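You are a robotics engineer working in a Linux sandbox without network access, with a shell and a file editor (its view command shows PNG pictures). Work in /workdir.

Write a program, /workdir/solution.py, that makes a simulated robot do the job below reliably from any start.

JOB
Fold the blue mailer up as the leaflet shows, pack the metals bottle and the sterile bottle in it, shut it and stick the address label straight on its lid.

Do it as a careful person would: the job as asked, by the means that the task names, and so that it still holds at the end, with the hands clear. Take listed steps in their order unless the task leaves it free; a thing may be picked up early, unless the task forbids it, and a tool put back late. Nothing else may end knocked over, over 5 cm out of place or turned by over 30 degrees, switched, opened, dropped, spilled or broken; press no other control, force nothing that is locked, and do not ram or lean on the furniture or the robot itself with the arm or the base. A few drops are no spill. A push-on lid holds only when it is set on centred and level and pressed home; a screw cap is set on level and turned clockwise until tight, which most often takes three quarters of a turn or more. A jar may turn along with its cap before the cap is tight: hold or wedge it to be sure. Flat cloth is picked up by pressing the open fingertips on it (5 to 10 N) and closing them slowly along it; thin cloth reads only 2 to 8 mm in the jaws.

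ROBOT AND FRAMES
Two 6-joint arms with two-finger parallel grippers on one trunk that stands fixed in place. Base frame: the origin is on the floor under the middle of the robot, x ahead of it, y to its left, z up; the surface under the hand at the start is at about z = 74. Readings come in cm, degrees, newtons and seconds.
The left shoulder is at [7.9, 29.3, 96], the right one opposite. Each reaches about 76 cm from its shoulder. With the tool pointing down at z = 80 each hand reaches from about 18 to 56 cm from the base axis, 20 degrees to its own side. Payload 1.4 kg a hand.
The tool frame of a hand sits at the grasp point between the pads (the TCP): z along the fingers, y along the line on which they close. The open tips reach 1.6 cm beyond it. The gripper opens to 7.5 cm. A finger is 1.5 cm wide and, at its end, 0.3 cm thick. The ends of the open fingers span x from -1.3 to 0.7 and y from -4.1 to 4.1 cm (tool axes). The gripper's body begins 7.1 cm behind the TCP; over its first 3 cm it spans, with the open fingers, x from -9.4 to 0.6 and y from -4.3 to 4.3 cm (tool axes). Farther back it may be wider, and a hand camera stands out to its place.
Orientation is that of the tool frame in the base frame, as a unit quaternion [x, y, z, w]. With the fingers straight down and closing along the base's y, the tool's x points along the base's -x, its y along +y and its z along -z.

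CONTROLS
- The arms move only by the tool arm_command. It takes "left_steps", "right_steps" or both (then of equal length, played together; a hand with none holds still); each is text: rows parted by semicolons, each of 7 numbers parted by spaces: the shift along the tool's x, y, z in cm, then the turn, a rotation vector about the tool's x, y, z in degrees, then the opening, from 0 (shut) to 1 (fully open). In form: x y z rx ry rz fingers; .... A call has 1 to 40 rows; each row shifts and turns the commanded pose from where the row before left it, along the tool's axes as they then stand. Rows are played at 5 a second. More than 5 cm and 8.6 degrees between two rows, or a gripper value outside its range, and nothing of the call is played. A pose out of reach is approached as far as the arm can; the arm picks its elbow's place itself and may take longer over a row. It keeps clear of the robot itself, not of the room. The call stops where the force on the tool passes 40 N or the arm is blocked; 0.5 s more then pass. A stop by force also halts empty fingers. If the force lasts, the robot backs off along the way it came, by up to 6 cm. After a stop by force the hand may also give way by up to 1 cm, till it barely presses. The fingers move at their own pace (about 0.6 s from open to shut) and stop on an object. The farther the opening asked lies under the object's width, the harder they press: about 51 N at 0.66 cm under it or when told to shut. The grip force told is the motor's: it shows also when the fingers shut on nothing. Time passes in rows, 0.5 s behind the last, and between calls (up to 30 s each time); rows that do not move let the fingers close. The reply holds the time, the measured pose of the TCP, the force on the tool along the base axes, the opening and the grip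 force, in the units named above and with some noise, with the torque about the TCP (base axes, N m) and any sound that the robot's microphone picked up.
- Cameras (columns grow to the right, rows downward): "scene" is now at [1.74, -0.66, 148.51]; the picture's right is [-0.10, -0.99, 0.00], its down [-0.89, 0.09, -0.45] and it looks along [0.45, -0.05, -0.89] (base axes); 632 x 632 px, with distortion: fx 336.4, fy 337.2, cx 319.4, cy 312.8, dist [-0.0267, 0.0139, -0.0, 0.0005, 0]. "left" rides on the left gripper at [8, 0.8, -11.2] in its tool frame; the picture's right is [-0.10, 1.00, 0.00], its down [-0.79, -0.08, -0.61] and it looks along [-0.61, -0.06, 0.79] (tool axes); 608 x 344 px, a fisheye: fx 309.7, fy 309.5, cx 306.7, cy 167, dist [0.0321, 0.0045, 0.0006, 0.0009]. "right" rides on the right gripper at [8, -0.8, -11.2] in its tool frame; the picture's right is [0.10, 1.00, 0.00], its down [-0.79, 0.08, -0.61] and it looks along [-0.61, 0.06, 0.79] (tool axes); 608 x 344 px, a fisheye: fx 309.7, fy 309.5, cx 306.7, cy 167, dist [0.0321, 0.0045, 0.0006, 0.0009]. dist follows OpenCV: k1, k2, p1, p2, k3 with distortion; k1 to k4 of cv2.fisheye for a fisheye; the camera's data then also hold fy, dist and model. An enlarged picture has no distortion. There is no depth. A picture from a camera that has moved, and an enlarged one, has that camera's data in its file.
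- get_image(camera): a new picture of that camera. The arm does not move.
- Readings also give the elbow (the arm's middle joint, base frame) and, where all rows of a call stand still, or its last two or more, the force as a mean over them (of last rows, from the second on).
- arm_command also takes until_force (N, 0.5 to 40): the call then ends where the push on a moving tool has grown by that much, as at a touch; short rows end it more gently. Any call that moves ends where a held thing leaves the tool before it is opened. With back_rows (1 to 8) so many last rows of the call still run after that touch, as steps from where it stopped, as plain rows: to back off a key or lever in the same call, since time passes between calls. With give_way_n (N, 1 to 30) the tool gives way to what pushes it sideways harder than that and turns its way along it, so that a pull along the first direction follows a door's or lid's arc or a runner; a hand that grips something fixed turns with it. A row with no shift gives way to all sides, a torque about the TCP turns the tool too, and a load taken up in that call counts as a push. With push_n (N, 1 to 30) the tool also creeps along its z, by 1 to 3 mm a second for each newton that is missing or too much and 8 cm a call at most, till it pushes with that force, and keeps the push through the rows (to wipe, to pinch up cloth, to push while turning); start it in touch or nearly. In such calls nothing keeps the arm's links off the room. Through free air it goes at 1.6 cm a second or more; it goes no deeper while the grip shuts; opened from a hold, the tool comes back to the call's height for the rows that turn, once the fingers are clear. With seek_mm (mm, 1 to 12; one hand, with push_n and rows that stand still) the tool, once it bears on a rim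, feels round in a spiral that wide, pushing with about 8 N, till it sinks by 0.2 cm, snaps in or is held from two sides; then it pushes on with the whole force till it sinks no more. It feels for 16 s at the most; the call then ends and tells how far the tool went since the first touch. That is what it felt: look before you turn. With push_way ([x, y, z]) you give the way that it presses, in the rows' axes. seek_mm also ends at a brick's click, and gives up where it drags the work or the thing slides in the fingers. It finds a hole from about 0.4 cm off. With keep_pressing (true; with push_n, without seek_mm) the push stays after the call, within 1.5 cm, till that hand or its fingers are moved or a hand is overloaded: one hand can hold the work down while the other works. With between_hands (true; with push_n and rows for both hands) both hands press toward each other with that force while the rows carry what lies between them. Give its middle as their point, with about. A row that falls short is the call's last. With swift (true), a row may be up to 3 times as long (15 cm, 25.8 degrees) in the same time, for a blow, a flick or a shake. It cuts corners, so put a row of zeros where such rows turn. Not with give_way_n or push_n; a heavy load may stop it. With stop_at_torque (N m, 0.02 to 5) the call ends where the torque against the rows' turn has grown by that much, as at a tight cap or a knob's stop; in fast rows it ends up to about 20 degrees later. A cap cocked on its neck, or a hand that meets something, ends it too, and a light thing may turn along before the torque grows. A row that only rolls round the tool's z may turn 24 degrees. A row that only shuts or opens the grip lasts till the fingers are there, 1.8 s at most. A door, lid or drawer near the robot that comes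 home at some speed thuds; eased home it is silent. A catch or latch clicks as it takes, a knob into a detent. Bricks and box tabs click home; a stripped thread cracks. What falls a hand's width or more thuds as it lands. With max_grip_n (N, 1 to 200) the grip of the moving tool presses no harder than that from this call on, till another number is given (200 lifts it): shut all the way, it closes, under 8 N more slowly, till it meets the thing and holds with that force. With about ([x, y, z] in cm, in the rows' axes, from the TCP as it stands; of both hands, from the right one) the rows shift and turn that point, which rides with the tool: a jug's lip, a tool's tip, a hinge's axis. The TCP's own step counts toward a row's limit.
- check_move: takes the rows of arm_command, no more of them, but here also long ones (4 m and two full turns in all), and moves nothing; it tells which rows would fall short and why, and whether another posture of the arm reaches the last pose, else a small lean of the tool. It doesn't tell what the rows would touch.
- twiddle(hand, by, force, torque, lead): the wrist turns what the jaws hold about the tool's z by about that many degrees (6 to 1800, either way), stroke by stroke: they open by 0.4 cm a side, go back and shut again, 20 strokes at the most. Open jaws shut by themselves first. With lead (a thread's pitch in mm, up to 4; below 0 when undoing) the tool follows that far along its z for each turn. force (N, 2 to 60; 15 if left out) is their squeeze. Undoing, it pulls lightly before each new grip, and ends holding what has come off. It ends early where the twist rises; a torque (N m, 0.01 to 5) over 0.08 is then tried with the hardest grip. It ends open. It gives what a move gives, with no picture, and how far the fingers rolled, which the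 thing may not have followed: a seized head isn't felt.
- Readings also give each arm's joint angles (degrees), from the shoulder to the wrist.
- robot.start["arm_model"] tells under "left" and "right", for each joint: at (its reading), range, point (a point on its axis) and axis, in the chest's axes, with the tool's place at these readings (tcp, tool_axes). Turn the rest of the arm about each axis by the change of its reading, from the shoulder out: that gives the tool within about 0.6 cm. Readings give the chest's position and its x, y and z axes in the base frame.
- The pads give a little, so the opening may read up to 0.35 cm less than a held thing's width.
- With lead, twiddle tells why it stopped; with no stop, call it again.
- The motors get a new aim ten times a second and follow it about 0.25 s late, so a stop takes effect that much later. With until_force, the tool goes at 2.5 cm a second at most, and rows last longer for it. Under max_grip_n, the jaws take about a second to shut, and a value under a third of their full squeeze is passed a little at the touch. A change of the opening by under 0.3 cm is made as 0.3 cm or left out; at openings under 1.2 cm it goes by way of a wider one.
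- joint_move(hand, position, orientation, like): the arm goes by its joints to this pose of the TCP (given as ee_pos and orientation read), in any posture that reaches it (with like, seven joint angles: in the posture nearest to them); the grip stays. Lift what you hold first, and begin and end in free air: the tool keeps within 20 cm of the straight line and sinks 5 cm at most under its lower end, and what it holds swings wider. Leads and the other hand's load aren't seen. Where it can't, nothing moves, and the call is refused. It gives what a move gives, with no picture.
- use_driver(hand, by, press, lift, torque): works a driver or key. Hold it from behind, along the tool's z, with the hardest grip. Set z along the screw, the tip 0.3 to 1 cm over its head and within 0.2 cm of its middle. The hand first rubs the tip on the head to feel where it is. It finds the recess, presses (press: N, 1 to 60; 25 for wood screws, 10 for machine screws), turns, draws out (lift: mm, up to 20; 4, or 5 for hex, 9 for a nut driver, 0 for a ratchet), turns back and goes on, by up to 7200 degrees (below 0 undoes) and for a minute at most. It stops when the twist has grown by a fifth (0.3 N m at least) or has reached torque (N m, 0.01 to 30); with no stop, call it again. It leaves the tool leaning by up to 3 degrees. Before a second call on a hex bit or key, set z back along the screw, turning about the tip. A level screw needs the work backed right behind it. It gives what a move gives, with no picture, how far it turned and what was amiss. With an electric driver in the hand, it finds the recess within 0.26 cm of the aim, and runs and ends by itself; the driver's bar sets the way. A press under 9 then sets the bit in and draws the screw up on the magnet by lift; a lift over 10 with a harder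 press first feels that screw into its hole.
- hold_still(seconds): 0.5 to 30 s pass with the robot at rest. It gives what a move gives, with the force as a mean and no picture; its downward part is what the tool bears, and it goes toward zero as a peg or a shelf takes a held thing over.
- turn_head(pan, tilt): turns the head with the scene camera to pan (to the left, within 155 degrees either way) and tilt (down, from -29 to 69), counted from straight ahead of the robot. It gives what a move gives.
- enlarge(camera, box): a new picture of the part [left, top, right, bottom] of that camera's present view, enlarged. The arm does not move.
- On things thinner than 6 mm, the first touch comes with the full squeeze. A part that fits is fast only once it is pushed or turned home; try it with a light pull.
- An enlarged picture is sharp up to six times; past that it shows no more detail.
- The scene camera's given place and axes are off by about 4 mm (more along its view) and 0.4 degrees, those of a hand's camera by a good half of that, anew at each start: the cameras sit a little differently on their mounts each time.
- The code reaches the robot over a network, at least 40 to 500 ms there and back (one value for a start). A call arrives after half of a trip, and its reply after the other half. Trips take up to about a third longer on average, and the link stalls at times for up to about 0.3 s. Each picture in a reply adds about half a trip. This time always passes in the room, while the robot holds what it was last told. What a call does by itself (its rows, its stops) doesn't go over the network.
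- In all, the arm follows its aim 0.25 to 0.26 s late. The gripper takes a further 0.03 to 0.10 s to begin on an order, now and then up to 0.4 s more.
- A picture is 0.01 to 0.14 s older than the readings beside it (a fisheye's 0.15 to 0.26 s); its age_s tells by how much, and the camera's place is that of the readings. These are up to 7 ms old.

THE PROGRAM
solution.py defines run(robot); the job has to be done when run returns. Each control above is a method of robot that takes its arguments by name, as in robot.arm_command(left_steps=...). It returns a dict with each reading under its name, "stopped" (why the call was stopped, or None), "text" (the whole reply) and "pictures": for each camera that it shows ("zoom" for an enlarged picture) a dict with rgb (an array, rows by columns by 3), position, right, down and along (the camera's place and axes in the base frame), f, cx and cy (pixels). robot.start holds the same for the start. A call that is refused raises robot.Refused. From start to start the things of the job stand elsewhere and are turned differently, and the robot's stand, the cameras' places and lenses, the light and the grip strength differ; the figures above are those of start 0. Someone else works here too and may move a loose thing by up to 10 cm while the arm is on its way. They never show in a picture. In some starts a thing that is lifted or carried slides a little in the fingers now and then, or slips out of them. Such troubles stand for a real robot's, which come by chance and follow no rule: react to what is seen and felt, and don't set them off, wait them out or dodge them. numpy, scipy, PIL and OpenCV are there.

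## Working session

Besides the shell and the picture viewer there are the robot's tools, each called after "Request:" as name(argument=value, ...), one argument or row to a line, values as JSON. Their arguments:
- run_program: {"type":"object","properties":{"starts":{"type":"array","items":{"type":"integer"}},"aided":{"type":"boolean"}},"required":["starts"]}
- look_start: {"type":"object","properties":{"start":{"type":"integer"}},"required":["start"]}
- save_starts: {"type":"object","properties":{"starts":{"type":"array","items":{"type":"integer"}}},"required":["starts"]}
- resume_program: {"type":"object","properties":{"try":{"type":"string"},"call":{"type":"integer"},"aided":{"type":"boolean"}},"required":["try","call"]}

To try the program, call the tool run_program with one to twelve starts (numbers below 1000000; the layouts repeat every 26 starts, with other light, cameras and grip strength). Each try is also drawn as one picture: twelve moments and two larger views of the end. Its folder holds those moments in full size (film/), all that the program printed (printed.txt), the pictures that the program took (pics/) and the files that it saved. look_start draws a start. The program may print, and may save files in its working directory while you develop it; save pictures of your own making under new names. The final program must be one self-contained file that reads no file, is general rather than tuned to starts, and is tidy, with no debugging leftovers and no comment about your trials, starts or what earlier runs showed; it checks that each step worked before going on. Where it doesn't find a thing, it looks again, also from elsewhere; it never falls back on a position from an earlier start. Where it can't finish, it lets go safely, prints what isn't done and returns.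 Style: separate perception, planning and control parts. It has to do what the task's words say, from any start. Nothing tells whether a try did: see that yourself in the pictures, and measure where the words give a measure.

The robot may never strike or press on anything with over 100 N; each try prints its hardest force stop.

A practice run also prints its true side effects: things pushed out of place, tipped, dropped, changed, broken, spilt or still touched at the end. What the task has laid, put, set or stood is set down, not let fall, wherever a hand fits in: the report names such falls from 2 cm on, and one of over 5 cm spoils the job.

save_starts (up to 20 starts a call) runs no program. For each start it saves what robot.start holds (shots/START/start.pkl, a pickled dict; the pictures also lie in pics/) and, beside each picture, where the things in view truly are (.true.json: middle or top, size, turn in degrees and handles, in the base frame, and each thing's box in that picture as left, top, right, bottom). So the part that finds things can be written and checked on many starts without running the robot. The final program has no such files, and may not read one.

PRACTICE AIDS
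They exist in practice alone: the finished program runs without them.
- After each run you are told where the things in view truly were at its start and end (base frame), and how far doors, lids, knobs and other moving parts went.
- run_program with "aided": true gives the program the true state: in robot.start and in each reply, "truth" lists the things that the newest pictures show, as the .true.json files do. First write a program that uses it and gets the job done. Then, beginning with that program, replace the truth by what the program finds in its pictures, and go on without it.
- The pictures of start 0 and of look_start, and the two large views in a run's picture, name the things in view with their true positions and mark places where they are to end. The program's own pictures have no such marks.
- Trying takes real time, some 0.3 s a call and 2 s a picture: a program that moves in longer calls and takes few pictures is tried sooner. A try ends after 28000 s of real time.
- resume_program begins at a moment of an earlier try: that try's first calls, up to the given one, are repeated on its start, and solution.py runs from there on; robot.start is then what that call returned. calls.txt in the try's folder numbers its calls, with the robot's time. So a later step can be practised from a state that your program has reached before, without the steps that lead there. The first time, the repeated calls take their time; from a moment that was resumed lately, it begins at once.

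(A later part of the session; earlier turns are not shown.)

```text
truly, at the start (base frame, cm): blue mailer middle [49.7, -5.7, 74.1], turned 129.0 degrees; metals bottle middle [36.6, 24.2, 75.7], turned 110.0 degrees; blue mailer inside top [49.4, -6.0, 74.2], turned 129.0 degrees; sterile bottle middle [46.5, 24.4, 75.7], turned -51.0 degrees; address label middle [41.4, -35.8, 81.5], turned -98.0 degrees; blue mailer right lid wing middle [30.8, -7.4, 74.1], turned to 0.0 degrees (shut 90.0, open 0.0); blue mailer right inner wall middle [38.6, 7.9, 74.1], turned to 0.0 degrees (shut 90.0, open 0.0); blue mailer lid middle [37.6, -15.5, 74.1], turned to -0.0 degrees (shut 90.0, open 0.0); blue mailer tuck flap middle [31.9, -20.1, 74.1], turned to -0.0 degrees (shut 90.0, open 0.0); blue mailer right back ear middle [36.4, -1.5, 74.1], turned to 0.0 degrees (shut 90.0, open 0.0); blue mailer right wall top middle [40.3, 5.8, 74.1], turned to 0.0 degrees (shut 90.0, open 0.0); blue mailer back wall middle [43.6, -10.7, 74.1], turned to -0.0 degrees (shut 90.0, open 0.0); blue mailer right outer wall middle [42.1, 3.7, 74.1], turned to 0.0 degrees (shut 90.0, open 0.0); blue mailer right front ear middle [48.3, 8.1, 74.1], turned to -0.0 degrees (shut 90.0, open 0.0); blue mailer left lid wing middle [44.1, -23.8, 74.1], turned to 0.0 degrees (shut 90.0, open 0.0); blue mailer left back ear middle [51.0, -19.6, 74.1], turned to 0.0 degrees (shut 90.0, open 0.0)
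truly, at the end (base frame, cm): blue mailer middle [42.7, 9.0, 74.1], turned -92.0 degrees; metals bottle middle [43.6, 12.0, 75.9], turned 89.0 degrees; address label middle [42.4, 6.7, 79.0], turned -92.0 degrees; label feeder middle [45.7, -36.3, 77.7], turned -98.0 degrees; blue mailer left wall top middle [43.0, 18.4, 79.1], turned to 95.5 degrees (shut 90.0, open 0.0); blue mailer left front ear middle [40.0, 18.4, 76.5], turned to 89.5 degrees (shut 90.0, open 0.0); blue mailer left outer wall middle [43.0, 18.6, 76.6], turned to 89.5 degrees (shut 90.0, open 0.0); blue mailer left inner wall middle [43.0, 18.1, 76.6], turned to 83.6 degrees (shut 90.0, open 0.0); blue mailer left lid wing middle [42.9, 17.4, 77.1], turned to 100.7 degrees (shut 90.0, open 0.0); blue mailer front wall middle [37.4, 9.2, 76.6], turned to 89.4 degrees (shut 90.0, open 0.0); blue mailer tuck flap middle [37.6, 9.1, 76.5], turned to 88.1 degrees (shut 90.0, open 0.0); blue mailer lid middle [42.8, 9.0, 78.9], turned to 91.4 degrees (shut 90.0, open 0.0)
truly, parts that move: blue mailer right lid wing turns from 90 (shut) to 0 (open) degrees: 0 at the start, 0 to 172 on the way, 95.5 at the end; blue mailer right inner wall turns from 90 (shut) to 0 (open) degrees: 0 at the start, 0 to 125.4 on the way, 93 at the end; blue mailer lid turns from 90 (shut) to 0 (open) degrees: -0 at the start, -9.8 to 91.5 on the way, 91.4 at the end; blue mailer tuck flap turns from 90 (shut) to 0 (open) degrees: -0 at the start, -1.3 to 115.6 on the way, 88.1 at the end; blue mailer right back ear turns from 90 (shut) to 0 (open) degrees: 0 at the start, -33.9 to 143.7 on the way, 89.5 at the end; blue mailer right wall top turns from 90 (shut) to 0 (open) degrees: 0 at the start, 0 to 88.5 on the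 way, 86.1 at the end; blue mailer back wall turns from 90 (shut) to 0 (open) degrees: -0 at the start, -0.5 to 155.8 on the way, 90.9 at the end; blue mailer right outer wall turns from 90 (shut) to 0 (open) degrees: 0 at the start, -3.8 to 91.8 on the way, 89.5 at the end

start 313: the program ran to its end; ended at 1719 s after 798 calls; force stops 1, the hardest at 40 N; side effects: none; picture: runs/157_start313/film.png
truly, at the start (base frame, cm): blue mailer middle [45.6, -7.4, 74.1], turned -111.0 degrees; metals bottle middle [53.3, 21.8, 75.7], turned -35.0 degrees; blue mailer inside top [46.0, -7.6, 74.2], turned -111.0 degrees; sterile bottle middle [62.7, 16.3, 75.7], turned -4.0 degrees; address label middle [58.2, -35.3, 81.5], turned -103.0 degrees; blue mailer right front ear middle [34.2, -15.5, 74.1], turned to -0.0 degrees (shut 90.0, open 0.0); blue mailer front wall middle [38.4, -4.6, 74.1], turned to 0.0 degrees (shut 90.0, open 0.0); blue mailer right outer wall middle [41.2, -18.7, 74.1], turned to 0.0 degrees (shut 90.0, open 0.0); blue mailer right wall top middle [40.2, -21.2, 74.1], turned to 0.0 degrees (shut 90.0, open 0.0); blue mailer right inner wall middle [39.2, -23.7, 74.1], turned to 0.0 degrees (shut 90.0, open 0.0); blue mailer right back ear middle [48.5, -21.0, 74.1], turned to 0.0 degrees (shut 90.0, open 0.0); blue mailer left front ear middle [42.7, 6.2, 74.1], turned to -0.0 degrees (shut 90.0, open 0.0); blue mailer back wall middle [52.9, -10.3, 74.1], turned to -0.0 degrees (shut 90.0, open 0.0); blue mailer left outer wall middle [50.0, 3.8, 74.1], turned to -0.0 degrees (shut 90.0, open 0.0); blue mailer left wall top middle [51.0, 6.4, 74.1], turned to 0.0 degrees (shut 90.0, open 0.0); blue mailer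 right lid wing middle [56.3, -23.0, 74.1], turned to 0.0 degrees (shut 90.0, open 0.0)
truly, at the end (base frame, cm): blue mailer middle [43.8, 2.0, 74.1], turned -92.0 degrees; metals bottle middle [44.7, 4.5, 75.9], turned -92.0 degrees; address label middle [43.7, -0.4, 79.1], turned -91.0 degrees; blue mailer left wall top middle [44.0, 11.4, 79.1], turned to 95.4 degrees (shut 90.0, open 0.0); blue mailer left front ear middle [41.0, 11.5, 76.5], turned to 89.5 degrees (shut 90.0, open 0.0); blue mailer left outer wall middle [44.0, 11.6, 76.6], turned to 89.5 degrees (shut 90.0, open 0.0); blue mailer left inner wall middle [44.0, 11.1, 76.6], turned to 83.8 degrees (shut 90.0, open 0.0); blue mailer left lid wing middle [43.9, 10.6, 77.1], turned to 94.1 degrees (shut 90.0, open 0.0); blue mailer right wall top middle [43.5, -7.3, 79.1], turned to 82.2 degrees (shut 90.0, open 0.0); blue mailer right front ear middle [40.5, -7.2, 76.5], turned to 89.5 degrees (shut 90.0, open 0.0); blue mailer right outer wall middle [43.5, -7.6, 76.6], turned to 89.5 degrees (shut 90.0, open 0.0); label feeder middle [62.4, -36.3, 77.7], turned -103.0 degrees; blue mailer right inner wall middle [43.5, -7.1, 76.7], turned to 97.0 degrees (shut 90.0, open 0.0); blue mailer right lid wing middle [43.4, -6.5, 77.1], turned to 96.6 degrees (shut 90.0, open 0.0)
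truly, parts that move: blue mailer right front ear turns from 90 (shut) to 0 (open) degrees: -0 at the start, -51.6 to 159.2 on the way, 89.5 at the end; blue mailer front wall turns from 90 (shut) to 0 (open) degrees: 0 at the start, 0 to 155.3 on the way, 89.2 at the end; blue mailer right outer wall turns from 90 (shut) to 0 (open) degrees: 0 at the start, 0 to 91.2 on the way, 89.5 at the end; blue mailer right wall top turns from 90 (shut) to 0 (open) degrees: 0 at the start, -0.1 to 87.7 on the way, 82.2 at the end; blue mailer right inner wall turns from 90 (shut) to 0 (open) degrees: 0 at the start, -0.1 to 125.9 on the way, 97 at the end; blue mailer right back ear turns from 90 (shut) to 0 (open) degrees: 0 at the start, -35.7 to 142.8 on the way, 89.5 at the end; blue mailer left front ear turns from 90 (shut) to 0 (open) degrees: -0 at the start, -51.6 to 152.6 on the way, 89.5 at the end; blue mailer back wall turns from 90 (shut) to 0 (open) degrees: -0 at the start, -0.2 to 155.7 on the way, 91.3 at the end

start 314: the program ran to its end; ended at 1628 s after 693 calls; force stops 0; side effects: none; picture: runs/157_start314/film.png
truly, at the start (base frame, cm): blue mailer middle [39.0, -13.9, 74.1], turned -94.0 degrees; metals bottle middle [41.4, 19.5, 75.7], turned -75.0 degrees; blue mailer inside top [39.4, -13.9, 74.2], turned -94.0 degrees; sterile bottle middle [54.9, 20.7, 75.7], turned -139.0 degrees; address label middle [55.4, -36.9, 81.5], turned -125.0 degrees; blue mailer right outer wall middle [38.2, -26.0, 74.1], turned to 0.0 degrees (shut 90.0, open 0.0); blue mailer right front ear middle [30.6, -25.0, 74.1], turned to -0.0 degrees (shut 90.0, open 0.0); blue mailer right wall top middle [38.0, -28.7, 74.1],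 turned to 0.0 degrees (shut 90.0, open 0.0); blue mailer right inner wall middle [37.8, -31.4, 74.1], turned to 0.0 degrees (shut 90.0, open 0.0); blue mailer right back ear middle [45.8, -26.1, 74.1], turned to 0.0 degrees (shut 90.0, open 0.0); blue mailer front wall middle [31.3, -13.3, 74.1], turned to 0.0 degrees (shut 90.0, open 0.0); blue mailer back wall middle [46.8, -14.5, 74.1], turned to -0.0 degrees (shut 90.0, open 0.0); blue mailer right lid wing middle [53.9, -25.6, 74.1], turned to 0.0 degrees (shut 90.0, open 0.0); blue mailer lid middle [54.5, -15.0, 74.1], turned to -0.0 degrees (shut 90.0, open 0.0); blue mailer left front ear middle [32.3, -1.8, 74.1], turned to -0.0 degrees (shut 90.0, open 0.0); blue mailer left outer wall middle [39.9, -1.8, 74.1], turned to 0.0 degrees (shut 90.0, open 0.0)
truly, at the end (base frame, cm): blue mailer middle [42.3, 0.1, 74.1], turned -91.0 degrees; metals bottle middle [42.3, -2.6, 75.9], turned -90.0 degrees; sterile bottle middle [42.1, 3.1, 75.9], turned -91.0 degrees; address label middle [42.7, -2.2, 79.1], turned -90.0 degrees; blue mailer right wall top middle [42.2, -9.3, 79.1], turned to 93.1 degrees (shut 90.0, open 0.0); label feeder middle [58.9, -39.4, 77.7], turned -125.0 degrees; blue mailer left wall top middle [42.4, 9.4, 79.1], turned to 86.7 degrees (shut 90.0, open 0.0); blue mailer right front ear middle [39.1, -9.3, 76.5], turned to 89.5 degrees (shut 90.0, open 0.0); blue mailer left front ear middle [39.3, 9.5, 76.5], turned to 89.5 degrees (shut 90.0, open 0.0); blue mailer right outer wall middle [42.2, -9.5, 76.6], turned to 89.5 degrees (shut 90.0, open 0.0); blue mailer left outer wall middle [42.4, 9.7, 76.6], turned to 89.5 degrees (shut 90.0, open 0.0); blue mailer right inner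 wall middle [42.2, -9.0, 76.6], turned to 86.1 degrees (shut 90.0, open 0.0); blue mailer right lid wing middle [42.1, -8.5, 77.1], turned to 95.3 degrees (shut 90.0, open 0.0); blue mailer left inner wall middle [42.4, 9.1, 76.7], turned to 92.5 degrees (shut 90.0, open 0.0); blue mailer left lid wing middle [42.3, 8.7, 77.1], turned to 93.6 degrees (shut 90.0, open 0.0)
truly, parts that move: blue mailer right outer wall turns from 90 (shut) to 0 (open) degrees: 0 at the start, -5 to 90.6 on the way, 89.5 at the end; blue mailer right front ear turns from 90 (shut) to 0 (open) degrees: -0 at the start, -72.5 to 150.2 on the way, 89.5 at the end; blue mailer right wall top turns from 90 (shut) to 0 (open) degrees: 0 at the start, -1.4 to 101.1 on the way, 93.1 at the end; blue mailer right inner wall turns from 90 (shut) to 0 (open) degrees: 0 at the start, 0 to 97.7 on the way, 86.1 at the end; blue mailer right back ear turns from 90 (shut) to 0 (open) degrees: 0 at the start, -39.6 to 148.2 on the way, 89.5 at the end; blue mailer front wall turns from 90 (shut) to 0 (open) degrees: 0 at the start, 0 to 162.6 on the way, 89.3 at the end; blue mailer back wall turns from 90 (shut) to 0 (open) degrees: -0 at the start, -0.2 to 156.5 on the way, 91.1 at the end; blue mailer right lid wing turns from 90 (shut) to 0 (open) degrees: 0 at the start, -0.6 to 172 on the way, 95.3 at the end

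start 315: the program ran to its end; ended at 1717 s after 830 calls; force stops 1, the hardest at 40 N; side effects: none; picture: runs/157_start315/film.png
truly, at the start (base frame, cm): blue mailer middle [46.2, -5.0, 74.1], turned 95.0 degrees; metals bottle middle [33.2, 21.1, 75.7], turned -41.0 degrees; blue mailer inside top [45.8, -5.0, 74.2], turned 95.0 degrees; sterile bottle middle [43.4, 32.2, 75.7], turned 148.0 degrees; address label middle [32.9, -32.7, 81.5], turned -109.0 degrees; blue mailer left lid wing middle [31.5, -16.9, 74.1], turned to 0.0 degrees (shut 90.0, open 0.0); blue mailer lid middle [30.8, -6.3, 74.1], turned to -0.0 degrees (shut 90.0, open 0.0); blue mailer back wall middle [38.5, -5.6, 74.1], turned to -0.0 degrees (shut 90.0, open 0.0); blue mailer tuck flap middle [23.5, -6.9, 74.1], turned to -0.0 degrees (shut 90.0, open 0.0); blue mailer left back ear middle [39.6, -17.2, 74.1], turned to 0.0 degrees (shut 90.0, open 0.0); blue mailer right lid wing middle [29.7, 4.2, 74.1], turned to 0.0 degrees (shut 90.0, open 0.0); blue mailer left outer wall middle [47.3, -17.0, 74.1], turned to 0.0 degrees (shut 90.0, open 0.0); blue mailer left wall top middle [47.5, -19.8, 74.1], turned to 0.0 degrees (shut 90.0, open 0.0); blue mailer right back ear middle [37.6, 6.0, 74.1], turned to 0.0 degrees (shut 90.0, open 0.0); blue mailer left inner wall middle [47.7, -22.4, 74.1], turned to 0.0 degrees (shut 90.0, open 0.0); label feeder middle [37.0, -34.1, 77.7], turned -109.0 degrees
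truly, at the end (base frame, cm): blue mailer middle [43.5, 2.7, 74.1], turned -90.0 degrees; metals bottle middle [44.5, -0.3, 75.9], turned -89.0 degrees; sterile bottle middle [44.3, 5.5, 75.9], turned 90.0 degrees; address label middle [43.0, 0.7, 79.0], turned -89.0 degrees; label feeder middle [37.0, -34.1, 77.7], turned -109.0 degrees; blue mailer left wall top middle [43.5, 12.1, 79.1], turned to 96.7 degrees (shut 90.0, open 0.0); blue mailer left front ear middle [40.5, 12.1, 76.5], turned to 89.5 degrees (shut 90.0, open 0.0); blue mailer left outer wall middle [43.5, 12.3, 76.6], turned to 89.5 degrees (shut 90.0, open 0.0); blue mailer left inner wall middle [43.5, 11.8, 76.6], turned to 83.5 degrees (shut 90.0, open 0.0); blue mailer left lid wing middle [43.4, 11.0, 77.1], turned to 103.0 degrees (shut 90.0, open 0.0); blue mailer right wall top middle [43.4, -6.7, 79.1], turned to 86.7 degrees (shut 90.0, open 0.0); blue mailer right front ear middle [40.4, -6.7, 76.5], turned to 89.5 degrees (shut 90.0, open 0.0); blue mailer right outer wall middle [43.4, -6.9, 76.6], turned to 89.5 degrees (shut 90.0, open 0.0); blue mailer right inner wall middle [43.4, -6.4, 76.7], turned to 92.4 degrees (shut 90.0, open 0.0); blue mailer right lid wing middle [43.3, -6.0, 77.1], turned to 91.8 degrees (shut 90.0, open 0.0)
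truly, parts that move: blue mailer left lid wing turns from 90 (shut) to 0 (open) degrees: 0 at the start, -2.5 to 172 on the way, 103 at the end; blue mailer lid turns from 90 (shut) to 0 (open) degrees: -0 at the start, -10.5 to 91.4 on the way, 91.3 at the end; blue mailer back wall turns from 90 (shut) to 0 (open) degrees: -0 at the start, -0.3 to 154.6 on the way, 91 at the end; blue mailer tuck flap turns from 90 (shut) to 0 (open) degrees: -0 at the start, -0.9 to 115.1 on the way, 88.2 at the end; blue mailer left back ear turns from 90 (shut) to 0 (open) degrees: 0 at the start, -31.7 to 141.3 on the way, 89.5 at the end; blue mailer right lid wing turns from 90 (shut) to 0 (open) degrees: 0 at the start, 0 to 172 on the way, 91.8 at the end; blue mailer left outer wall turns from 90 (shut) to 0 (open) degrees: 0 at the start, -6.6 to 90.5 on the way, 89.5 at the end; blue mailer left wall top turns from 90 (shut) to 0 (open) degrees: 0 at the start, -1.2 to 102.8 on the way, 96.7 at the end

start 316: the program ran to its end; ended at 1397 s after 652 calls; force stops 0; side effects: none; picture: runs/157_start316/film.png
truly, at the start (base frame, cm): blue mailer middle [49.1, -1.5, 74.1], turned -63.0 degrees; metals bottle middle [40.4, 31.6, 75.7], turned -50.0 degrees; blue mailer inside top [49.5, -1.3, 74.2], turned -63.0 degrees; sterile bottle middle [60.6, 31.9, 75.7], turned -68.0 degrees; address label middle [36.5, -35.7, 81.5], turned -75.0 degrees; blue mailer front wall middle [42.2, -5.0, 74.1], turned to 0.0 degrees (shut 90.0, open 0.0); blue mailer right front ear middle [47.6, -15.3, 74.1], turned to -0.0 degrees (shut 90.0, open 0.0); blue mailer left front ear middle [37.0, 5.4, 74.1], turned to -0.0 degrees (shut 90.0,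 open 0.0); label feeder middle [40.6, -34.6, 77.7], turned -75.0 degrees; blue mailer right outer wall middle [54.6, -12.2, 74.1], turned to -0.0 degrees (shut 90.0, open 0.0); blue mailer left outer wall middle [43.6, 9.3, 74.1], turned to 0.0 degrees (shut 90.0, open 0.0); blue mailer right wall top middle [55.9, -14.6, 74.1], turned to 0.0 degrees (shut 90.0, open 0.0); blue mailer left wall top middle [42.3, 11.7, 74.1], turned to -0.0 degrees (shut 90.0, open 0.0); blue mailer right inner wall middle [57.1, -17.0, 74.1], turned to 0.0 degrees (shut 90.0, open 0.0); blue mailer left inner wall middle [41.1, 14.1, 74.1], turned to 0.0 degrees (shut 90.0, open 0.0); blue mailer back wall middle [56.1, 2.1, 74.1], turned to 0.0 degrees (shut 90.0, open 0.0)
truly, at the end (base frame, cm): blue mailer middle [42.0, 10.2, 74.1], turned -86.0 degrees; metals bottle middle [43.1, 13.0, 75.9], turned -85.0 degrees; blue mailer inside top [42.4, 10.3, 74.2], turned -86.0 degrees; sterile bottle middle [43.3, 7.1, 75.9], turned -86.0 degrees; address label middle [42.5, 7.9, 79.0], turned -86.0 degrees; label feeder middle [40.6, -34.5, 77.7], turned -75.0 degrees; blue mailer left wall top middle [41.4, 19.6, 79.1], turned to 86.3 degrees (shut 90.0, open 0.0); blue mailer left front ear middle [38.3, 19.4, 76.5], turned to 89.5 degrees (shut 90.0, open 0.0); blue mailer left outer wall middle [41.4, 19.8, 76.6], turned to 89.5 degrees (shut 90.0, open 0.0); blue mailer left inner wall middle [41.4, 19.3, 76.7], turned to 92.9 degrees (shut 90.0, open 0.0); blue mailer left lid wing middle [41.3, 18.6, 77.1], turned to 103.2 degrees (shut 90.0, open 0.0); blue mailer front wall middle [36.7, 9.9, 76.6], turned to 89.4 degrees (shut 90.0, open 0.0); blue mailer tuck flap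 middle [36.9, 9.9, 76.5], turned to 88.2 degrees (shut 90.0, open 0.0); blue mailer lid middle [42.0, 10.3, 78.9], turned to 91.3 degrees (shut 90.0, open 0.0); blue mailer back wall middle [47.2, 10.6, 76.6], turned to 91.0 degrees (shut 90.0, open 0.0)
truly, parts that move: blue mailer front wall turns from 90 (shut) to 0 (open) degrees: 0 at the start, 0 to 151.5 on the way, 89.4 at the end; blue mailer right front ear turns from 90 (shut) to 0 (open) degrees: -0 at the start, -35.2 to 162.1 on the way, 89.5 at the end; blue mailer left front ear turns from 90 (shut) to 0 (open) degrees: -0 at the start, -35.2 to 150.2 on the way, 89.5 at the end; blue mailer right outer wall turns from 90 (shut) to 0 (open) degrees: -0 at the start, -0.5 to 90.5 on the way, 89.5 at the end; blue mailer left outer wall turns from 90 (shut) to 0 (open) degrees: 0 at the start, -4.9 to 90.6 on the way, 89.5 at the end; blue mailer right wall top turns from 90 (shut) to 0 (open) degrees: 0 at the start, 0 to 101.1 on the way, 90.6 at the end; blue mailer left wall top turns from 90 (shut) to 0 (open) degrees: -0 at the start, -1.2 to 88.1 on the way, 86.3 at the end; blue mailer right inner wall turns from 90 (shut) to 0 (open) degrees: 0 at the start, 0 to 105 on the way, 88.5 at the end

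start 317: the program ran to its end; ended at 910 s after 425 calls; force stops 2, the hardest at 40 N; side effects: none; picture: runs/157_start317/film.png
truly, at the start (base frame, cm): blue mailer middle [44.2, -9.9, 74.1], turned 21.0 degrees; metals bottle middle [63.3, 6.9, 75.7], turned 6.0 degrees; blue mailer inside top [44.1, -9.5, 74.2], turned 21.0 degrees; sterile bottle middle [50.4, 18.4, 75.7], turned 141.0 degrees; address label middle [41.7, -38.7, 81.5], turned -121.0 degrees; blue mailer left front ear middle [36.2, -21.2, 74.1], turned to -0.0 degrees (shut 90.0, open 0.0); blue mailer left wall top middle [30.4, -15.3, 74.1], turned to 0.0 degrees (shut 90.0, open 0.0); blue mailer left inner wall middle [27.9, -16.3, 74.1], turned to 0.0 degrees (shut 90.0, open 0.0); blue mailer left outer wall middle [32.9, -14.3, 74.1], turned to -0.0 degrees (shut 90.0, open 0.0); blue mailer front wall middle [47.0, -17.1, 74.1], turned to 0.0 degrees (shut 90.0, open 0.0); blue mailer left back ear middle [30.6, -7.0, 74.1], turned to 0.0 degrees (shut 90.0, open 0.0); label feeder middle [45.3, -40.9, 77.7], turned -121.0 degrees; blue mailer back wall middle [41.4, -2.6, 74.1], turned to -0.0 degrees (shut 90.0, open 0.0); blue mailer left lid wing middle [28.6, 0.9, 74.1], turned to 0.0 degrees (shut 90.0, open 0.0); blue mailer right front ear middle [57.8, -12.8, 74.1], turned to -0.0 degrees (shut 90.0, open 0.0); blue mailer lid middle [38.6, 4.5, 74.1], turned to -0.0 degrees (shut 90.0, open 0.0)
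truly, at the end (base frame, cm): blue mailer middle [27.8, 8.5, 74.1], turned -102.0 degrees; metals bottle middle [46.0, 51.9, 75.7], turned 89.0 degrees; blue mailer inside top [28.2, 8.4, 74.2], turned -102.0 degrees; sterile bottle middle [32.8, 51.8, 75.7], turned 88.0 degrees; address label middle [41.7, -38.7, 81.5], turned -121.0 degrees; label feeder middle [45.3, -40.9, 77.7], turned -121.0 degrees; blue mailer left front ear middle [24.2, 21.0, 76.4], turned to -17.0 degrees (shut 90.0, open 0.0); blue mailer left inner wall middle [31.4, 25.6, 74.1], turned to 0.0 degrees (shut 90.0, open 0.0); blue mailer left wall top middle [30.8, 23.0, 74.1], turned to -0.0 degrees (shut 90.0, open 0.0); blue mailer left lid wing middle [40.4, 16.6, 83.0], turned to 19.5 degrees (shut 90.0, open 0.0); blue mailer left outer wall middle [30.3, 20.3, 74.1], turned to -0.0 degrees (shut 90.0, open 0.0); blue mailer left back ear middle [36.1, 18.5, 76.4], turned to 19.2 degrees (shut 90.0, open 0.0); blue mailer front wall middle [22.5, 9.6, 76.6], turned to 87.3 degrees (shut 90.0, open 0.0); blue mailer lid middle [38.7, 6.2, 82.5], turned to 0.8 degrees (shut 90.0, open 0.0); blue mailer tuck flap middle [42.8, 5.4, 88.6], turned to -0.6 degrees (shut 90.0, open 0.0); blue mailer right inner wall middle [24.3, -8.7, 74.2], turned to 0.2 degrees (shut 90.0, open 0.0)
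truly, parts that move: blue mailer left front ear turns from 90 (shut) to 0 (open) degrees: -0 at the start, -39.7 to 2.6 on the way, -17 at the end; blue mailer left wall top turns from 90 (shut) to 0 (open) degrees: 0 at the start, -0.8 to 4.3 on the way, -0 at the end; blue mailer left inner wall turns from 90 (shut) to 0 (open) degrees: 0 at the start, -0.1 to 1.3 on the way, 0 at the end; blue mailer left outer wall turns from 90 (shut) to 0 (open) degrees: -0 at the start, -4.9 to 5 on the way, -0 at the end; blue mailer front wall turns from 90 (shut) to 0 (open) degrees: 0 at the start, 0 to 152.7 on the way, 87.3 at the end; blue mailer left back ear turns from 90 (shut) to 0 (open) degrees: 0 at the start, 0 to 53.4 on the way, 19.2 at the end; blue mailer back wall turns from 90 (shut) to 0 (open) degrees: -0 at the start, -0.3 to 106.9 on the way, 55.6 at the end; blue mailer left lid wing turns from 90 (shut) to 0 (open) degrees: 0 at the start, 0 to 41.7 on the way, 19.5 at the end
Stopped because the back wall does not stay up. Not done: raising the front and back walls, turning the ears in, rolling the side walls, folding the wings and the tuck flap, packing the bottles, shutting the lid, sticking the label on.

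start 318: the program ran to its end; ended at 1555 s after 757 calls; force stops 0; side effects: none; picture: runs/157_start318/film.png
truly, at the start (base frame, cm): blue mailer middle [39.0, 12.2, 74.1], turned -99.0 degrees; metals bottle middle [44.2, 32.5, 75.9], turned -60.0 degrees; blue mailer inside top [39.4, 12.2, 74.2], turned -99.0 degrees; sterile bottle middle [55.3, 30.4, 75.7], turned -34.0 degrees; address label middle [45.3, -30.7, 81.5], turned -58.0 degrees; blue mailer right front ear middle [29.7, 1.9, 74.1], turned to -0.0 degrees (shut 90.0, open 0.0); blue mailer right inner wall middle [36.4, -5.1, 74.1], turned to 0.0 degrees (shut 90.0, open 0.0); blue mailer right wall top middle [36.8, -2.4, 74.1], turned to 0.0 degrees (shut 90.0, open 0.0); blue mailer right outer wall middle [37.2, 0.3, 74.1], turned to 0.0 degrees (shut 90.0, open 0.0); blue mailer right back ear middle [44.8, -0.4, 74.1], turned to 0.0 degrees (shut 90.0, open 0.0); blue mailer front wall middle [31.4, 13.4, 74.1], turned to -0.0 degrees (shut 90.0, open 0.0); blue mailer back wall middle [46.8, 11.0, 74.1], turned to -0.0 degrees (shut 90.0, open 0.0); blue mailer right lid wing middle [52.9, -0.6, 74.1], turned to 0.0 degrees (shut 90.0, open 0.0); label feeder middle [49.0, -28.4, 77.7], turned -58.0 degrees; blue mailer left front ear middle [33.2, 24.9, 74.1], turned to -0.0 degrees (shut 90.0, open 0.0); blue mailer lid middle [54.4, 9.9, 74.1], turned to -0.0 degrees (shut 90.0, open 0.0)
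truly, at the end (base frame, cm): blue mailer middle [41.5, 9.1, 74.1], turned -90.0 degrees; sterile bottle middle [42.1, 12.1, 75.9], turned -90.0 degrees; address label middle [42.1, 7.2, 79.1], turned -90.0 degrees; blue mailer left wall top middle [41.6, 18.5, 79.1], turned to 93.8 degrees (shut 90.0, open 0.0); blue mailer left front ear middle [38.5, 18.4, 76.5], turned to 89.5 degrees (shut 90.0, open 0.0); label feeder middle [49.0, -28.5, 77.7], turned -58.0 degrees; blue mailer left outer wall middle [41.6, 18.7, 76.6], turned to 89.5 degrees (shut 90.0, open 0.0); blue mailer left lid wing middle [41.4, 17.8, 77.1], turned to 92.3 degrees (shut 90.0, open 0.0); blue mailer left inner wall middle [41.6, 18.2, 76.6], turned to 85.4 degrees (shut 90.0, open 0.0); blue mailer front wall middle [36.2, 9.1, 76.6], turned to 89.3 degrees (shut 90.0, open 0.0); blue mailer tuck flap middle [36.4, 9.1, 76.5], turned to 88.4 degrees (shut 90.0, open 0.0); blue mailer lid middle [41.6, 9.1, 78.9], turned to 91.1 degrees (shut 90.0, open 0.0); blue mailer back wall middle [46.8, 9.1, 76.6], turned to 91.2 degrees (shut 90.0, open 0.0)
truly, parts that move: blue mailer right front ear turns from 90 (shut) to 0 (open) degrees: -0 at the start, -11.1 to 161.5 on the way, 89.5 at the end; blue mailer right inner wall turns from 90 (shut) to 0 (open) degrees: 0 at the start, 0 to 126.5 on the way, 94.9 at the end; blue mailer right wall top turns from 90 (shut) to 0 (open) degrees: 0 at the start, 0 to 88.7 on the way, 84.3 at the end; blue mailer right outer wall turns from 90 (shut) to 0 (open) degrees: 0 at the start, 0 to 90.6 on the way, 89.5 at the end; blue mailer right back ear turns from 90 (shut) to 0 (open) degrees: 0 at the start, -26.7 to 148.1 on the way, 89.5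 at the end; blue mailer front wall turns from 90 (shut) to 0 (open) degrees: -0 at the start, -0 to 142.9 on the way, 89.3 at the end; blue mailer back wall turns from 90 (shut) to 0 (open) degrees: -0 at the start, -0.2 to 153.3 on the way, 91.2 at the end; blue mailer right lid wing turns from 90 (shut) to 0 (open) degrees: 0 at the start, 0 to 172 on the way, 103.1 at the end

start 319: the program ran to its end; ended at 1695 s after 688 calls; force stops 0; side effects: none; picture: runs/157_start319/film.png
truly, at the start (base frame, cm): blue mailer middle [38.0, 18.2, 74.1], turned -117.0 degrees; metals bottle middle [38.1, 41.3, 75.7], turned 1.0 degrees; blue mailer inside top [38.4, 18.0, 74.2], turned -117.0 degrees; sterile bottle middle [58.5, 34.8, 75.7], turned -59.0 degrees; address label middle [61.0, -19.4, 81.5], turned -125.0 degrees; blue mailer right inner wall middle [30.0, 2.6, 74.1], turned to 0.0 degrees (shut 90.0, open 0.0); blue mailer right wall top middle [31.2, 5.0, 74.1], turned to 0.0 degrees (shut 90.0, open 0.0); blue mailer left front ear middle [36.5, 32.0, 74.1], turned to -0.0 degrees (shut 90.0, open 0.0); blue mailer right outer wall middle [32.5, 7.4, 74.1], turned to 0.0 degrees (shut 90.0, open 0.0); blue mailer right front ear middle [25.9, 11.3, 74.1], turned to -0.0 degrees (shut 90.0, open 0.0); blue mailer right back ear middle [39.5, 4.3, 74.1], turned to 0.0 degrees (shut 90.0, open 0.0); blue mailer front wall middle [31.1, 21.7, 74.1], turned to 0.0 degrees (shut 90.0, open 0.0); blue mailer left outer wall middle [43.5, 28.9, 74.1], turned to 0.0 degrees (shut 90.0, open 0.0); blue mailer left wall top middle [44.8, 31.4, 74.1], turned to 0.0 degrees (shut 90.0, open 0.0); blue mailer left inner wall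 middle [46.0, 33.8, 74.1], turned to 0.0 degrees (shut 90.0, open 0.0); blue mailer right lid wing middle [47.1, 1.6, 74.1], turned to 0.0 degrees (shut 90.0, open 0.0)
truly, at the end (base frame, cm): blue mailer middle [41.5, 4.1, 74.1], turned -93.0 degrees; sterile bottle middle [42.9, 7.1, 75.9], turned -92.0 degrees; address label middle [41.8, 1.7, 79.0], turned -93.0 degrees; blue mailer left wall top middle [42.0, 13.5, 79.1], turned to 84.7 degrees (shut 90.0, open 0.0); blue mailer left front ear middle [39.0, 13.7, 76.5], turned to 89.5 degrees (shut 90.0, open 0.0); blue mailer left outer wall middle [42.1, 13.7, 76.6], turned to 89.5 degrees (shut 90.0, open 0.0); blue mailer left inner wall middle [42.0, 13.2, 76.7], turned to 94.4 degrees (shut 90.0, open 0.0); blue mailer left lid wing middle [41.9, 12.5, 77.1], turned to 101.3 degrees (shut 90.0, open 0.0); blue mailer right wall top middle [40.9, -5.2, 79.1], turned to 92.1 degrees (shut 90.0, open 0.0); blue mailer right front ear middle [37.9, -5.0, 76.5], turned to 89.5 degrees (shut 90.0, open 0.0); blue mailer front wall middle [36.2, 4.5, 76.6], turned to 89.5 degrees (shut 90.0, open 0.0); blue mailer tuck flap middle [36.4, 4.4, 76.5], turned to 88.2 degrees (shut 90.0, open 0.0); blue mailer right outer wall middle [40.9, -5.4, 76.6], turned to 89.5 degrees (shut 90.0, open 0.0); blue mailer right inner wall middle [40.9, -4.9, 76.6], turned to 87.1 degrees (shut 90.0, open 0.0); blue mailer lid middle [41.5, 4.1, 78.9], turned to 91.3 degrees (shut 90.0, open 0.0); blue mailer right lid wing middle [40.9, -4.4, 77.1], turned to 95.3 degrees (shut 90.0, open 0.0)
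truly, parts that move: blue mailer right inner wall turns from 90 (shut) to 0 (open) degrees: 0 at the start, 0 to 110.6 on the way, 87.1 at the end; blue mailer right wall top turns from 90 (shut) to 0 (open) degrees: 0 at the start, -1.3 to 101.9 on the way, 92.1 at the end; blue mailer left front ear turns from 90 (shut) to 0 (open) degrees: -0 at the start, -69.2 to 150.2 on the way, 89.5 at the end; blue mailer right outer wall turns from 90 (shut) to 0 (open) degrees: 0 at the start, -0.1 to 90.6 on the way, 89.5 at the end; blue mailer right front ear turns from 90 (shut) to 0 (open) degrees: -0 at the start, -69.2 to 147 on the way, 89.5 at the end; blue mailer right back ear turns from 90 (shut) to 0 (open) degrees: 0 at the start, -38.1 to 153.4 on the way, 89.5 at the end; blue mailer front wall turns from 90 (shut) to 0 (open) degrees: 0 at the start, 0 to 161.8 on the way, 89.5 at the end; blue mailer left outer wall turns from 90 (shut) to 0 (open) degrees: 0 at the start, -4.7 to 90.6 on the way, 89.5 at the end

start 320: the program ran to its end; ended at 1851 s after 780 calls; force stops 0; side effects: none; picture: runs/157_start320/film.png
truly, at the start (base frame, cm): blue mailer middle [42.3, -6.0, 74.1], turned -69.0 degrees; metals bottle middle [66.5, 29.2, 75.7], turned -113.0 degrees; blue mailer inside top [42.7, -5.9, 74.2], turned -69.0 degrees; sterile bottle middle [61.8, 19.5, 75.7], turned -172.0 degrees; address label middle [49.8, -34.0, 81.5], turned -73.0 degrees; blue mailer front wall middle [35.0, -8.7, 74.1], turned to 0.0 degrees (shut 90.0, open 0.0); blue mailer right front ear middle [39.3, -19.6, 74.1], turned to -0.0 degrees (shut 90.0, open 0.0); blue mailer left front ear middle [31.1, 2.2, 74.1], turned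 to -0.0 degrees (shut 90.0, open 0.0); blue mailer right outer wall middle [46.6, -17.3, 74.1], turned to 0.0 degrees (shut 90.0, open 0.0); blue mailer left outer wall middle [38.0, 5.3, 74.1], turned to 0.0 degrees (shut 90.0, open 0.0); blue mailer right wall top middle [47.5, -19.9, 74.1], turned to 0.0 degrees (shut 90.0, open 0.0); blue mailer left wall top middle [37.1, 7.9, 74.1], turned to 0.0 degrees (shut 90.0, open 0.0); blue mailer back wall middle [49.6, -3.3, 74.1], turned to -0.0 degrees (shut 90.0, open 0.0); blue mailer right inner wall middle [48.5, -22.4, 74.1], turned to 0.0 degrees (shut 90.0, open 0.0); blue mailer left inner wall middle [36.1, 10.4, 74.1], turned to 0.0 degrees (shut 90.0, open 0.0); blue mailer right back ear middle [53.6, -14.2, 74.1], turned to 0.0 degrees (shut 90.0, open 0.0)
truly, at the end (base frame, cm): blue mailer middle [40.5, 9.6, 74.1], turned -95.0 degrees; sterile bottle middle [41.5, 12.6, 75.9], turned -93.0 degrees; address label middle [40.4, 7.4, 79.0], turned -95.0 degrees; blue mailer left wall top middle [41.3, 19.0, 79.1], turned to 94.2 degrees (shut 90.0, open 0.0); blue mailer left front ear middle [38.3, 19.2, 76.5], turned to 89.5 degrees (shut 90.0, open 0.0); blue mailer left outer wall middle [41.3, 19.2, 76.6], turned to 89.5 degrees (shut 90.0, open 0.0); blue mailer left lid wing middle [41.1, 18.3, 77.1], turned to 93.3 degrees (shut 90.0, open 0.0); blue mailer left inner wall middle [41.3, 18.7, 76.6], turned to 85.0 degrees (shut 90.0, open 0.0); label feeder middle [53.9, -32.7, 77.7], turned -73.0 degrees; blue mailer front wall middle [35.2, 10.1, 76.6], turned to 89.4 degrees (shut 90.0, open 0.0); blue mailer tuck flap middle [35.4, 10.1, 76.5], turned to 88.1 degrees (shut 90.0, open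 0.0); blue mailer lid middle [40.5, 9.6, 78.9], turned to 91.4 degrees (shut 90.0, open 0.0); blue mailer back wall middle [45.7, 9.2, 76.6], turned to 90.9 degrees (shut 90.0, open 0.0)
truly, parts that move: blue mailer front wall turns from 90 (shut) to 0 (open) degrees: 0 at the start, 0 to 156.6 on the way, 89.4 at the end; blue mailer right front ear turns from 90 (shut) to 0 (open) degrees: -0 at the start, -56.8 to 151.1 on the way, 89.5 at the end; blue mailer left front ear turns from 90 (shut) to 0 (open) degrees: -0 at the start, -56.8 to 155 on the way, 89.5 at the end; blue mailer right outer wall turns from 90 (shut) to 0 (open) degrees: 0 at the start, 0 to 90.6 on the way, 89.5 at the end; blue mailer left outer wall turns from 90 (shut) to 0 (open) degrees: 0 at the start, -4.9 to 90.5 on the way, 89.5 at the end; blue mailer right wall top turns from 90 (shut) to 0 (open) degrees: 0 at the start, 0 to 90.7 on the way, 87.3 at the end; blue mailer left wall top turns from 90 (shut) to 0 (open) degrees: 0 at the start, -1.3 to 103.8 on the way, 94.2 at the end; blue mailer back wall turns from 90 (shut) to 0 (open) degrees: -0 at the start, -0 to 157.7 on the way, 90.9 at the end
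```

```bash
cd /workdir && cat p_157/[0-9]*.py | cmp - solution.py && echo same && cat sheet.py && ls runs/157_start317 && cat runs/157_start317/printed.txt
```

```text
same
import sys,glob,os
from PIL import Image,ImageDraw
run=sys.argv[1]; rows=[]
for d in sorted(glob.glob(f'runs/{run}_start*')):
    P=sorted(glob.glob(d+'/pics/*.png'),key=lambda f:int(os.path.basename(f).split('_')[0]))
    sc=[i for i,f in enumerate(P) if f.endswith('scene.png')]
    # the last zoom before the first side look of the shutting step
    last=sc[-1]
    sides=[i for i,f in enumerate(P[:last]) if f.endswith(('left.png','right.png'))]
    i=sides[-3]-1
    Z=[f for f in P if f.endswith('zoom.png')]
    rows.append((d[-3:],P[i],Z[-2]))
W=300; S=Image.new('RGB',(W*6,W*((len(rows)*2+5)//6)))
for k,(n,a,b) in enumerate(rows):
    for j,f in enumerate((a,b)):
        im=Image.open(f).convert('RGB'); w,h=im.size; im=im.crop((w*.2,h*.2,w*.8,h*.8)).resize((W,W),Image.LANCZOS)
        ImageDraw.Draw(im).text((4,4),n+' '+os.path.basename(f),fill='yellow'); S.paste(im,(((2*k+j)%6)*W,((2*k+j)//6)*W))
S.save('sheet.png')
calls.txt
film
film.png
pics
printed.txt
solution.py
Stopped because the back wall does not stay up. Not done: raising the front and back walls, turning the ears in, rolling the side walls, folding the wings and the tuck flap, packing the bottles, shutting the lid, sticking the label on.
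```

View /workdir/runs/157_start317/film.png

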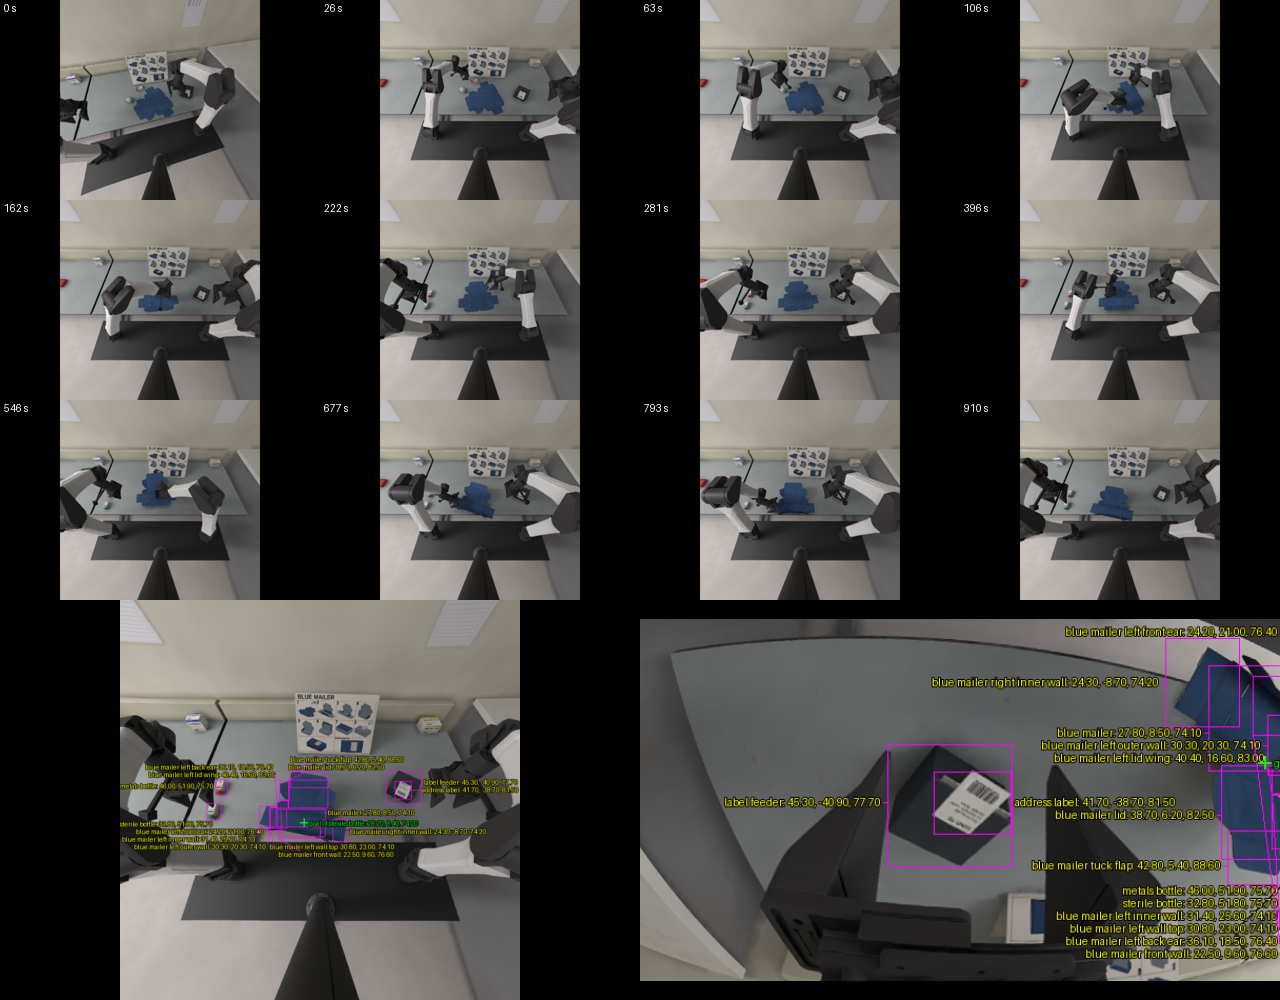

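```bash
cd /workdir && sed -i 's/^    P=sorted/    if open(d+"\/printed.txt").read().startswith("Stopped"): continue\n    P=sorted/' sheet.py && python3 sheet.py 157 && for d in runs/157_start*; do echo $d $(cat $d/printed.txt | head -c 150); done; grep -n "def raise_walls" -A95 p/50_job.py
```

```text
runs/157_start309
runs/157_start310
runs/157_start311
runs/157_start312
runs/157_start313
runs/157_start314
runs/157_start315
runs/157_start316
runs/157_start317 Stopped because the back wall does not stay up. Not done: raising the front and back walls, turning the ears in, rolling the side walls, folding the w
runs/157_start318
runs/157_start319
runs/157_start320
234:    def raise_walls(self):
235-        self.prise('front', ['front'], HANDS, (25, 37), 13, 9, FRONT_ON_TABLE)
236-        if self.angles['back'] + self.angles['base'] < 14:
237-            hand = self.make_room(lambda mailer, each: {each: Prising(mailer, each, 'back ear').needs(34)[each]
238-                                                        + Prising(mailer, each, 'back').needs(49)[each]})
239-            self.prise('back ear', [f'{hand} back ear'], [hand], (36, 42), 9, 6)
240-            self.prise('back', ['back', 'base'], [hand], (49,), 14, 10)
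241-        self.fold_wall(BACK_UP, 38, 30)
242-        self.fold_wall(FRONT_OVER, 83, 76, -36)
243-        self.fold_wall(BACK_OVER, 83, 76, -25)
244-
245-    def fold_ears(self):
246-        for hand in HANDS:
247-            self.fold_ears_of(hand)
248-
249-    def fold_ears_of(self, hand):
250-        other, ears = OTHER[hand], {fold.name(hand): fold for fold in (BACK_EAR, FRONT_EAR)}
251-
252-        def below(angle):
253-            return [name for name in ears if self.angles[name] < angle]
254-
255-        def needs(mailer, _):
256-            return {hand: [aim for name in below(72) for aim in ears[name].needs(mailer, hand)[hand]],
257-                    other: [base_pin(mailer, other)]}
258-
259-        def work():
260-            self.make_room(needs, [hand])
261-            self.hands.pin({other: base_pin(self.mailer, other)}, 24)
262-            for name in below(72):
263-                self.hands.push_round(ears[name], hand)
264-                self.expect({name: 82})
265-            self.hands.unpin([other])
266-
267-        ranges = dict.fromkeys(ears, (-30, 102)) | dict.fromkeys(('front', 'back'), (70, 100))
268-        self.insist(f'the {hand} ears do not stay in', work, lambda: self.look(ranges),
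269-                    lambda: not below(72), lambda: not below(55))
270-
271-    def roll_sides(self):
272-        """A wing that is bent forward only lets the side flap pass while the back wall still leans back."""
273-        for hand in sorted(HANDS, key=lambda hand: -self.angles[f'{hand} wing']):
274-            self.roll_side(hand)
275-
276-    def roll_side(self, hand):
277-        """A side wall is locked when both its tabs have clicked and it stays upright."""
278-        creases = [f'{hand} {part}' for part in ('inner', 'top', 'outer')]
279-        locked, sprung, flat = (dict(zip(creases, angles)) for angles in ((90, 90, 90), (70, 30, 50), (0, 0, 0)))
280-        locked |= dict.fromkeys(('front', 'back', f'{hand} front ear', f'{hand} back ear'), 90)
281-
282-        def clicked():
283-            return self.body.clicks >= 2
284-
285-        def upright():
286-            return self.angles[creases[2]] > 80
287-
288-        def work():
289-            self.make_room(lambda mailer, _: SideWall(mailer, hand).needs(), [hand])
290-            wall = SideWall(self.mailer, hand)
291-            self.body.clicks *= upright()
292-            self.hands.raise_side(wall)
293-            self.hands.lock_side(wall, clicked)
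294-
295-        def look():
296-            self.look({creases[2]: (0, 96)}, [locked, sprung, flat])
297-            if upright() and clicked():
298-                self.expect(locked)
299-            elif self.angles[creases[2]] > 30:
300-                self.expect(dict(zip(creases, (60, 40))))
301-
302-        self.insist(f'the {hand} wall does not lock', work, look, lambda: clicked() and upright(), upright, tries=5)
303-        self.scene.locked |= set(locked)
304-
305-    def fold_lid_flaps(self):
306-        """One hand holds the lid while the other folds; the jaws get the firmer hold over the flatter wing."""
307-        wings = {hand: f'{hand} wing' for hand in HANDS}
308-
309-        def work():
310-            more_bent = [hand for hand in HANDS if self.angles[wings[hand]] > self.angles[wings[OTHER[hand]]] - 8]
311-            hand = self.make_room(lid_flap_needs, more_bent)
312-            other, hands = OTHER[hand], self.hands
313-            flat = self.angles[wings[other]] < 30
314-            if flat:
315-                hands.hold_lid(other)
316-            else:
317-                hands.take_front_wall(hand)
318-                hands.pinch_wing(other)
319-                hands.leave_front_wall(hand)
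320-            if self.angles['tuck'] < TUCK_ENOUGH:
321-                hands.fold_tuck(hand)
322-                self.expect({'tuck': TUCK_REST})
323-            hands.pinch_wing(hand)
324-            if flat:
325-                hands.let_go_of_lid(other)
326-                hands.pinch_wing(other)
327-            for each in (other, hand):
328-                hands.let_go_of_wing(each)
329-            self.expect(both(['wing'], 103))
```

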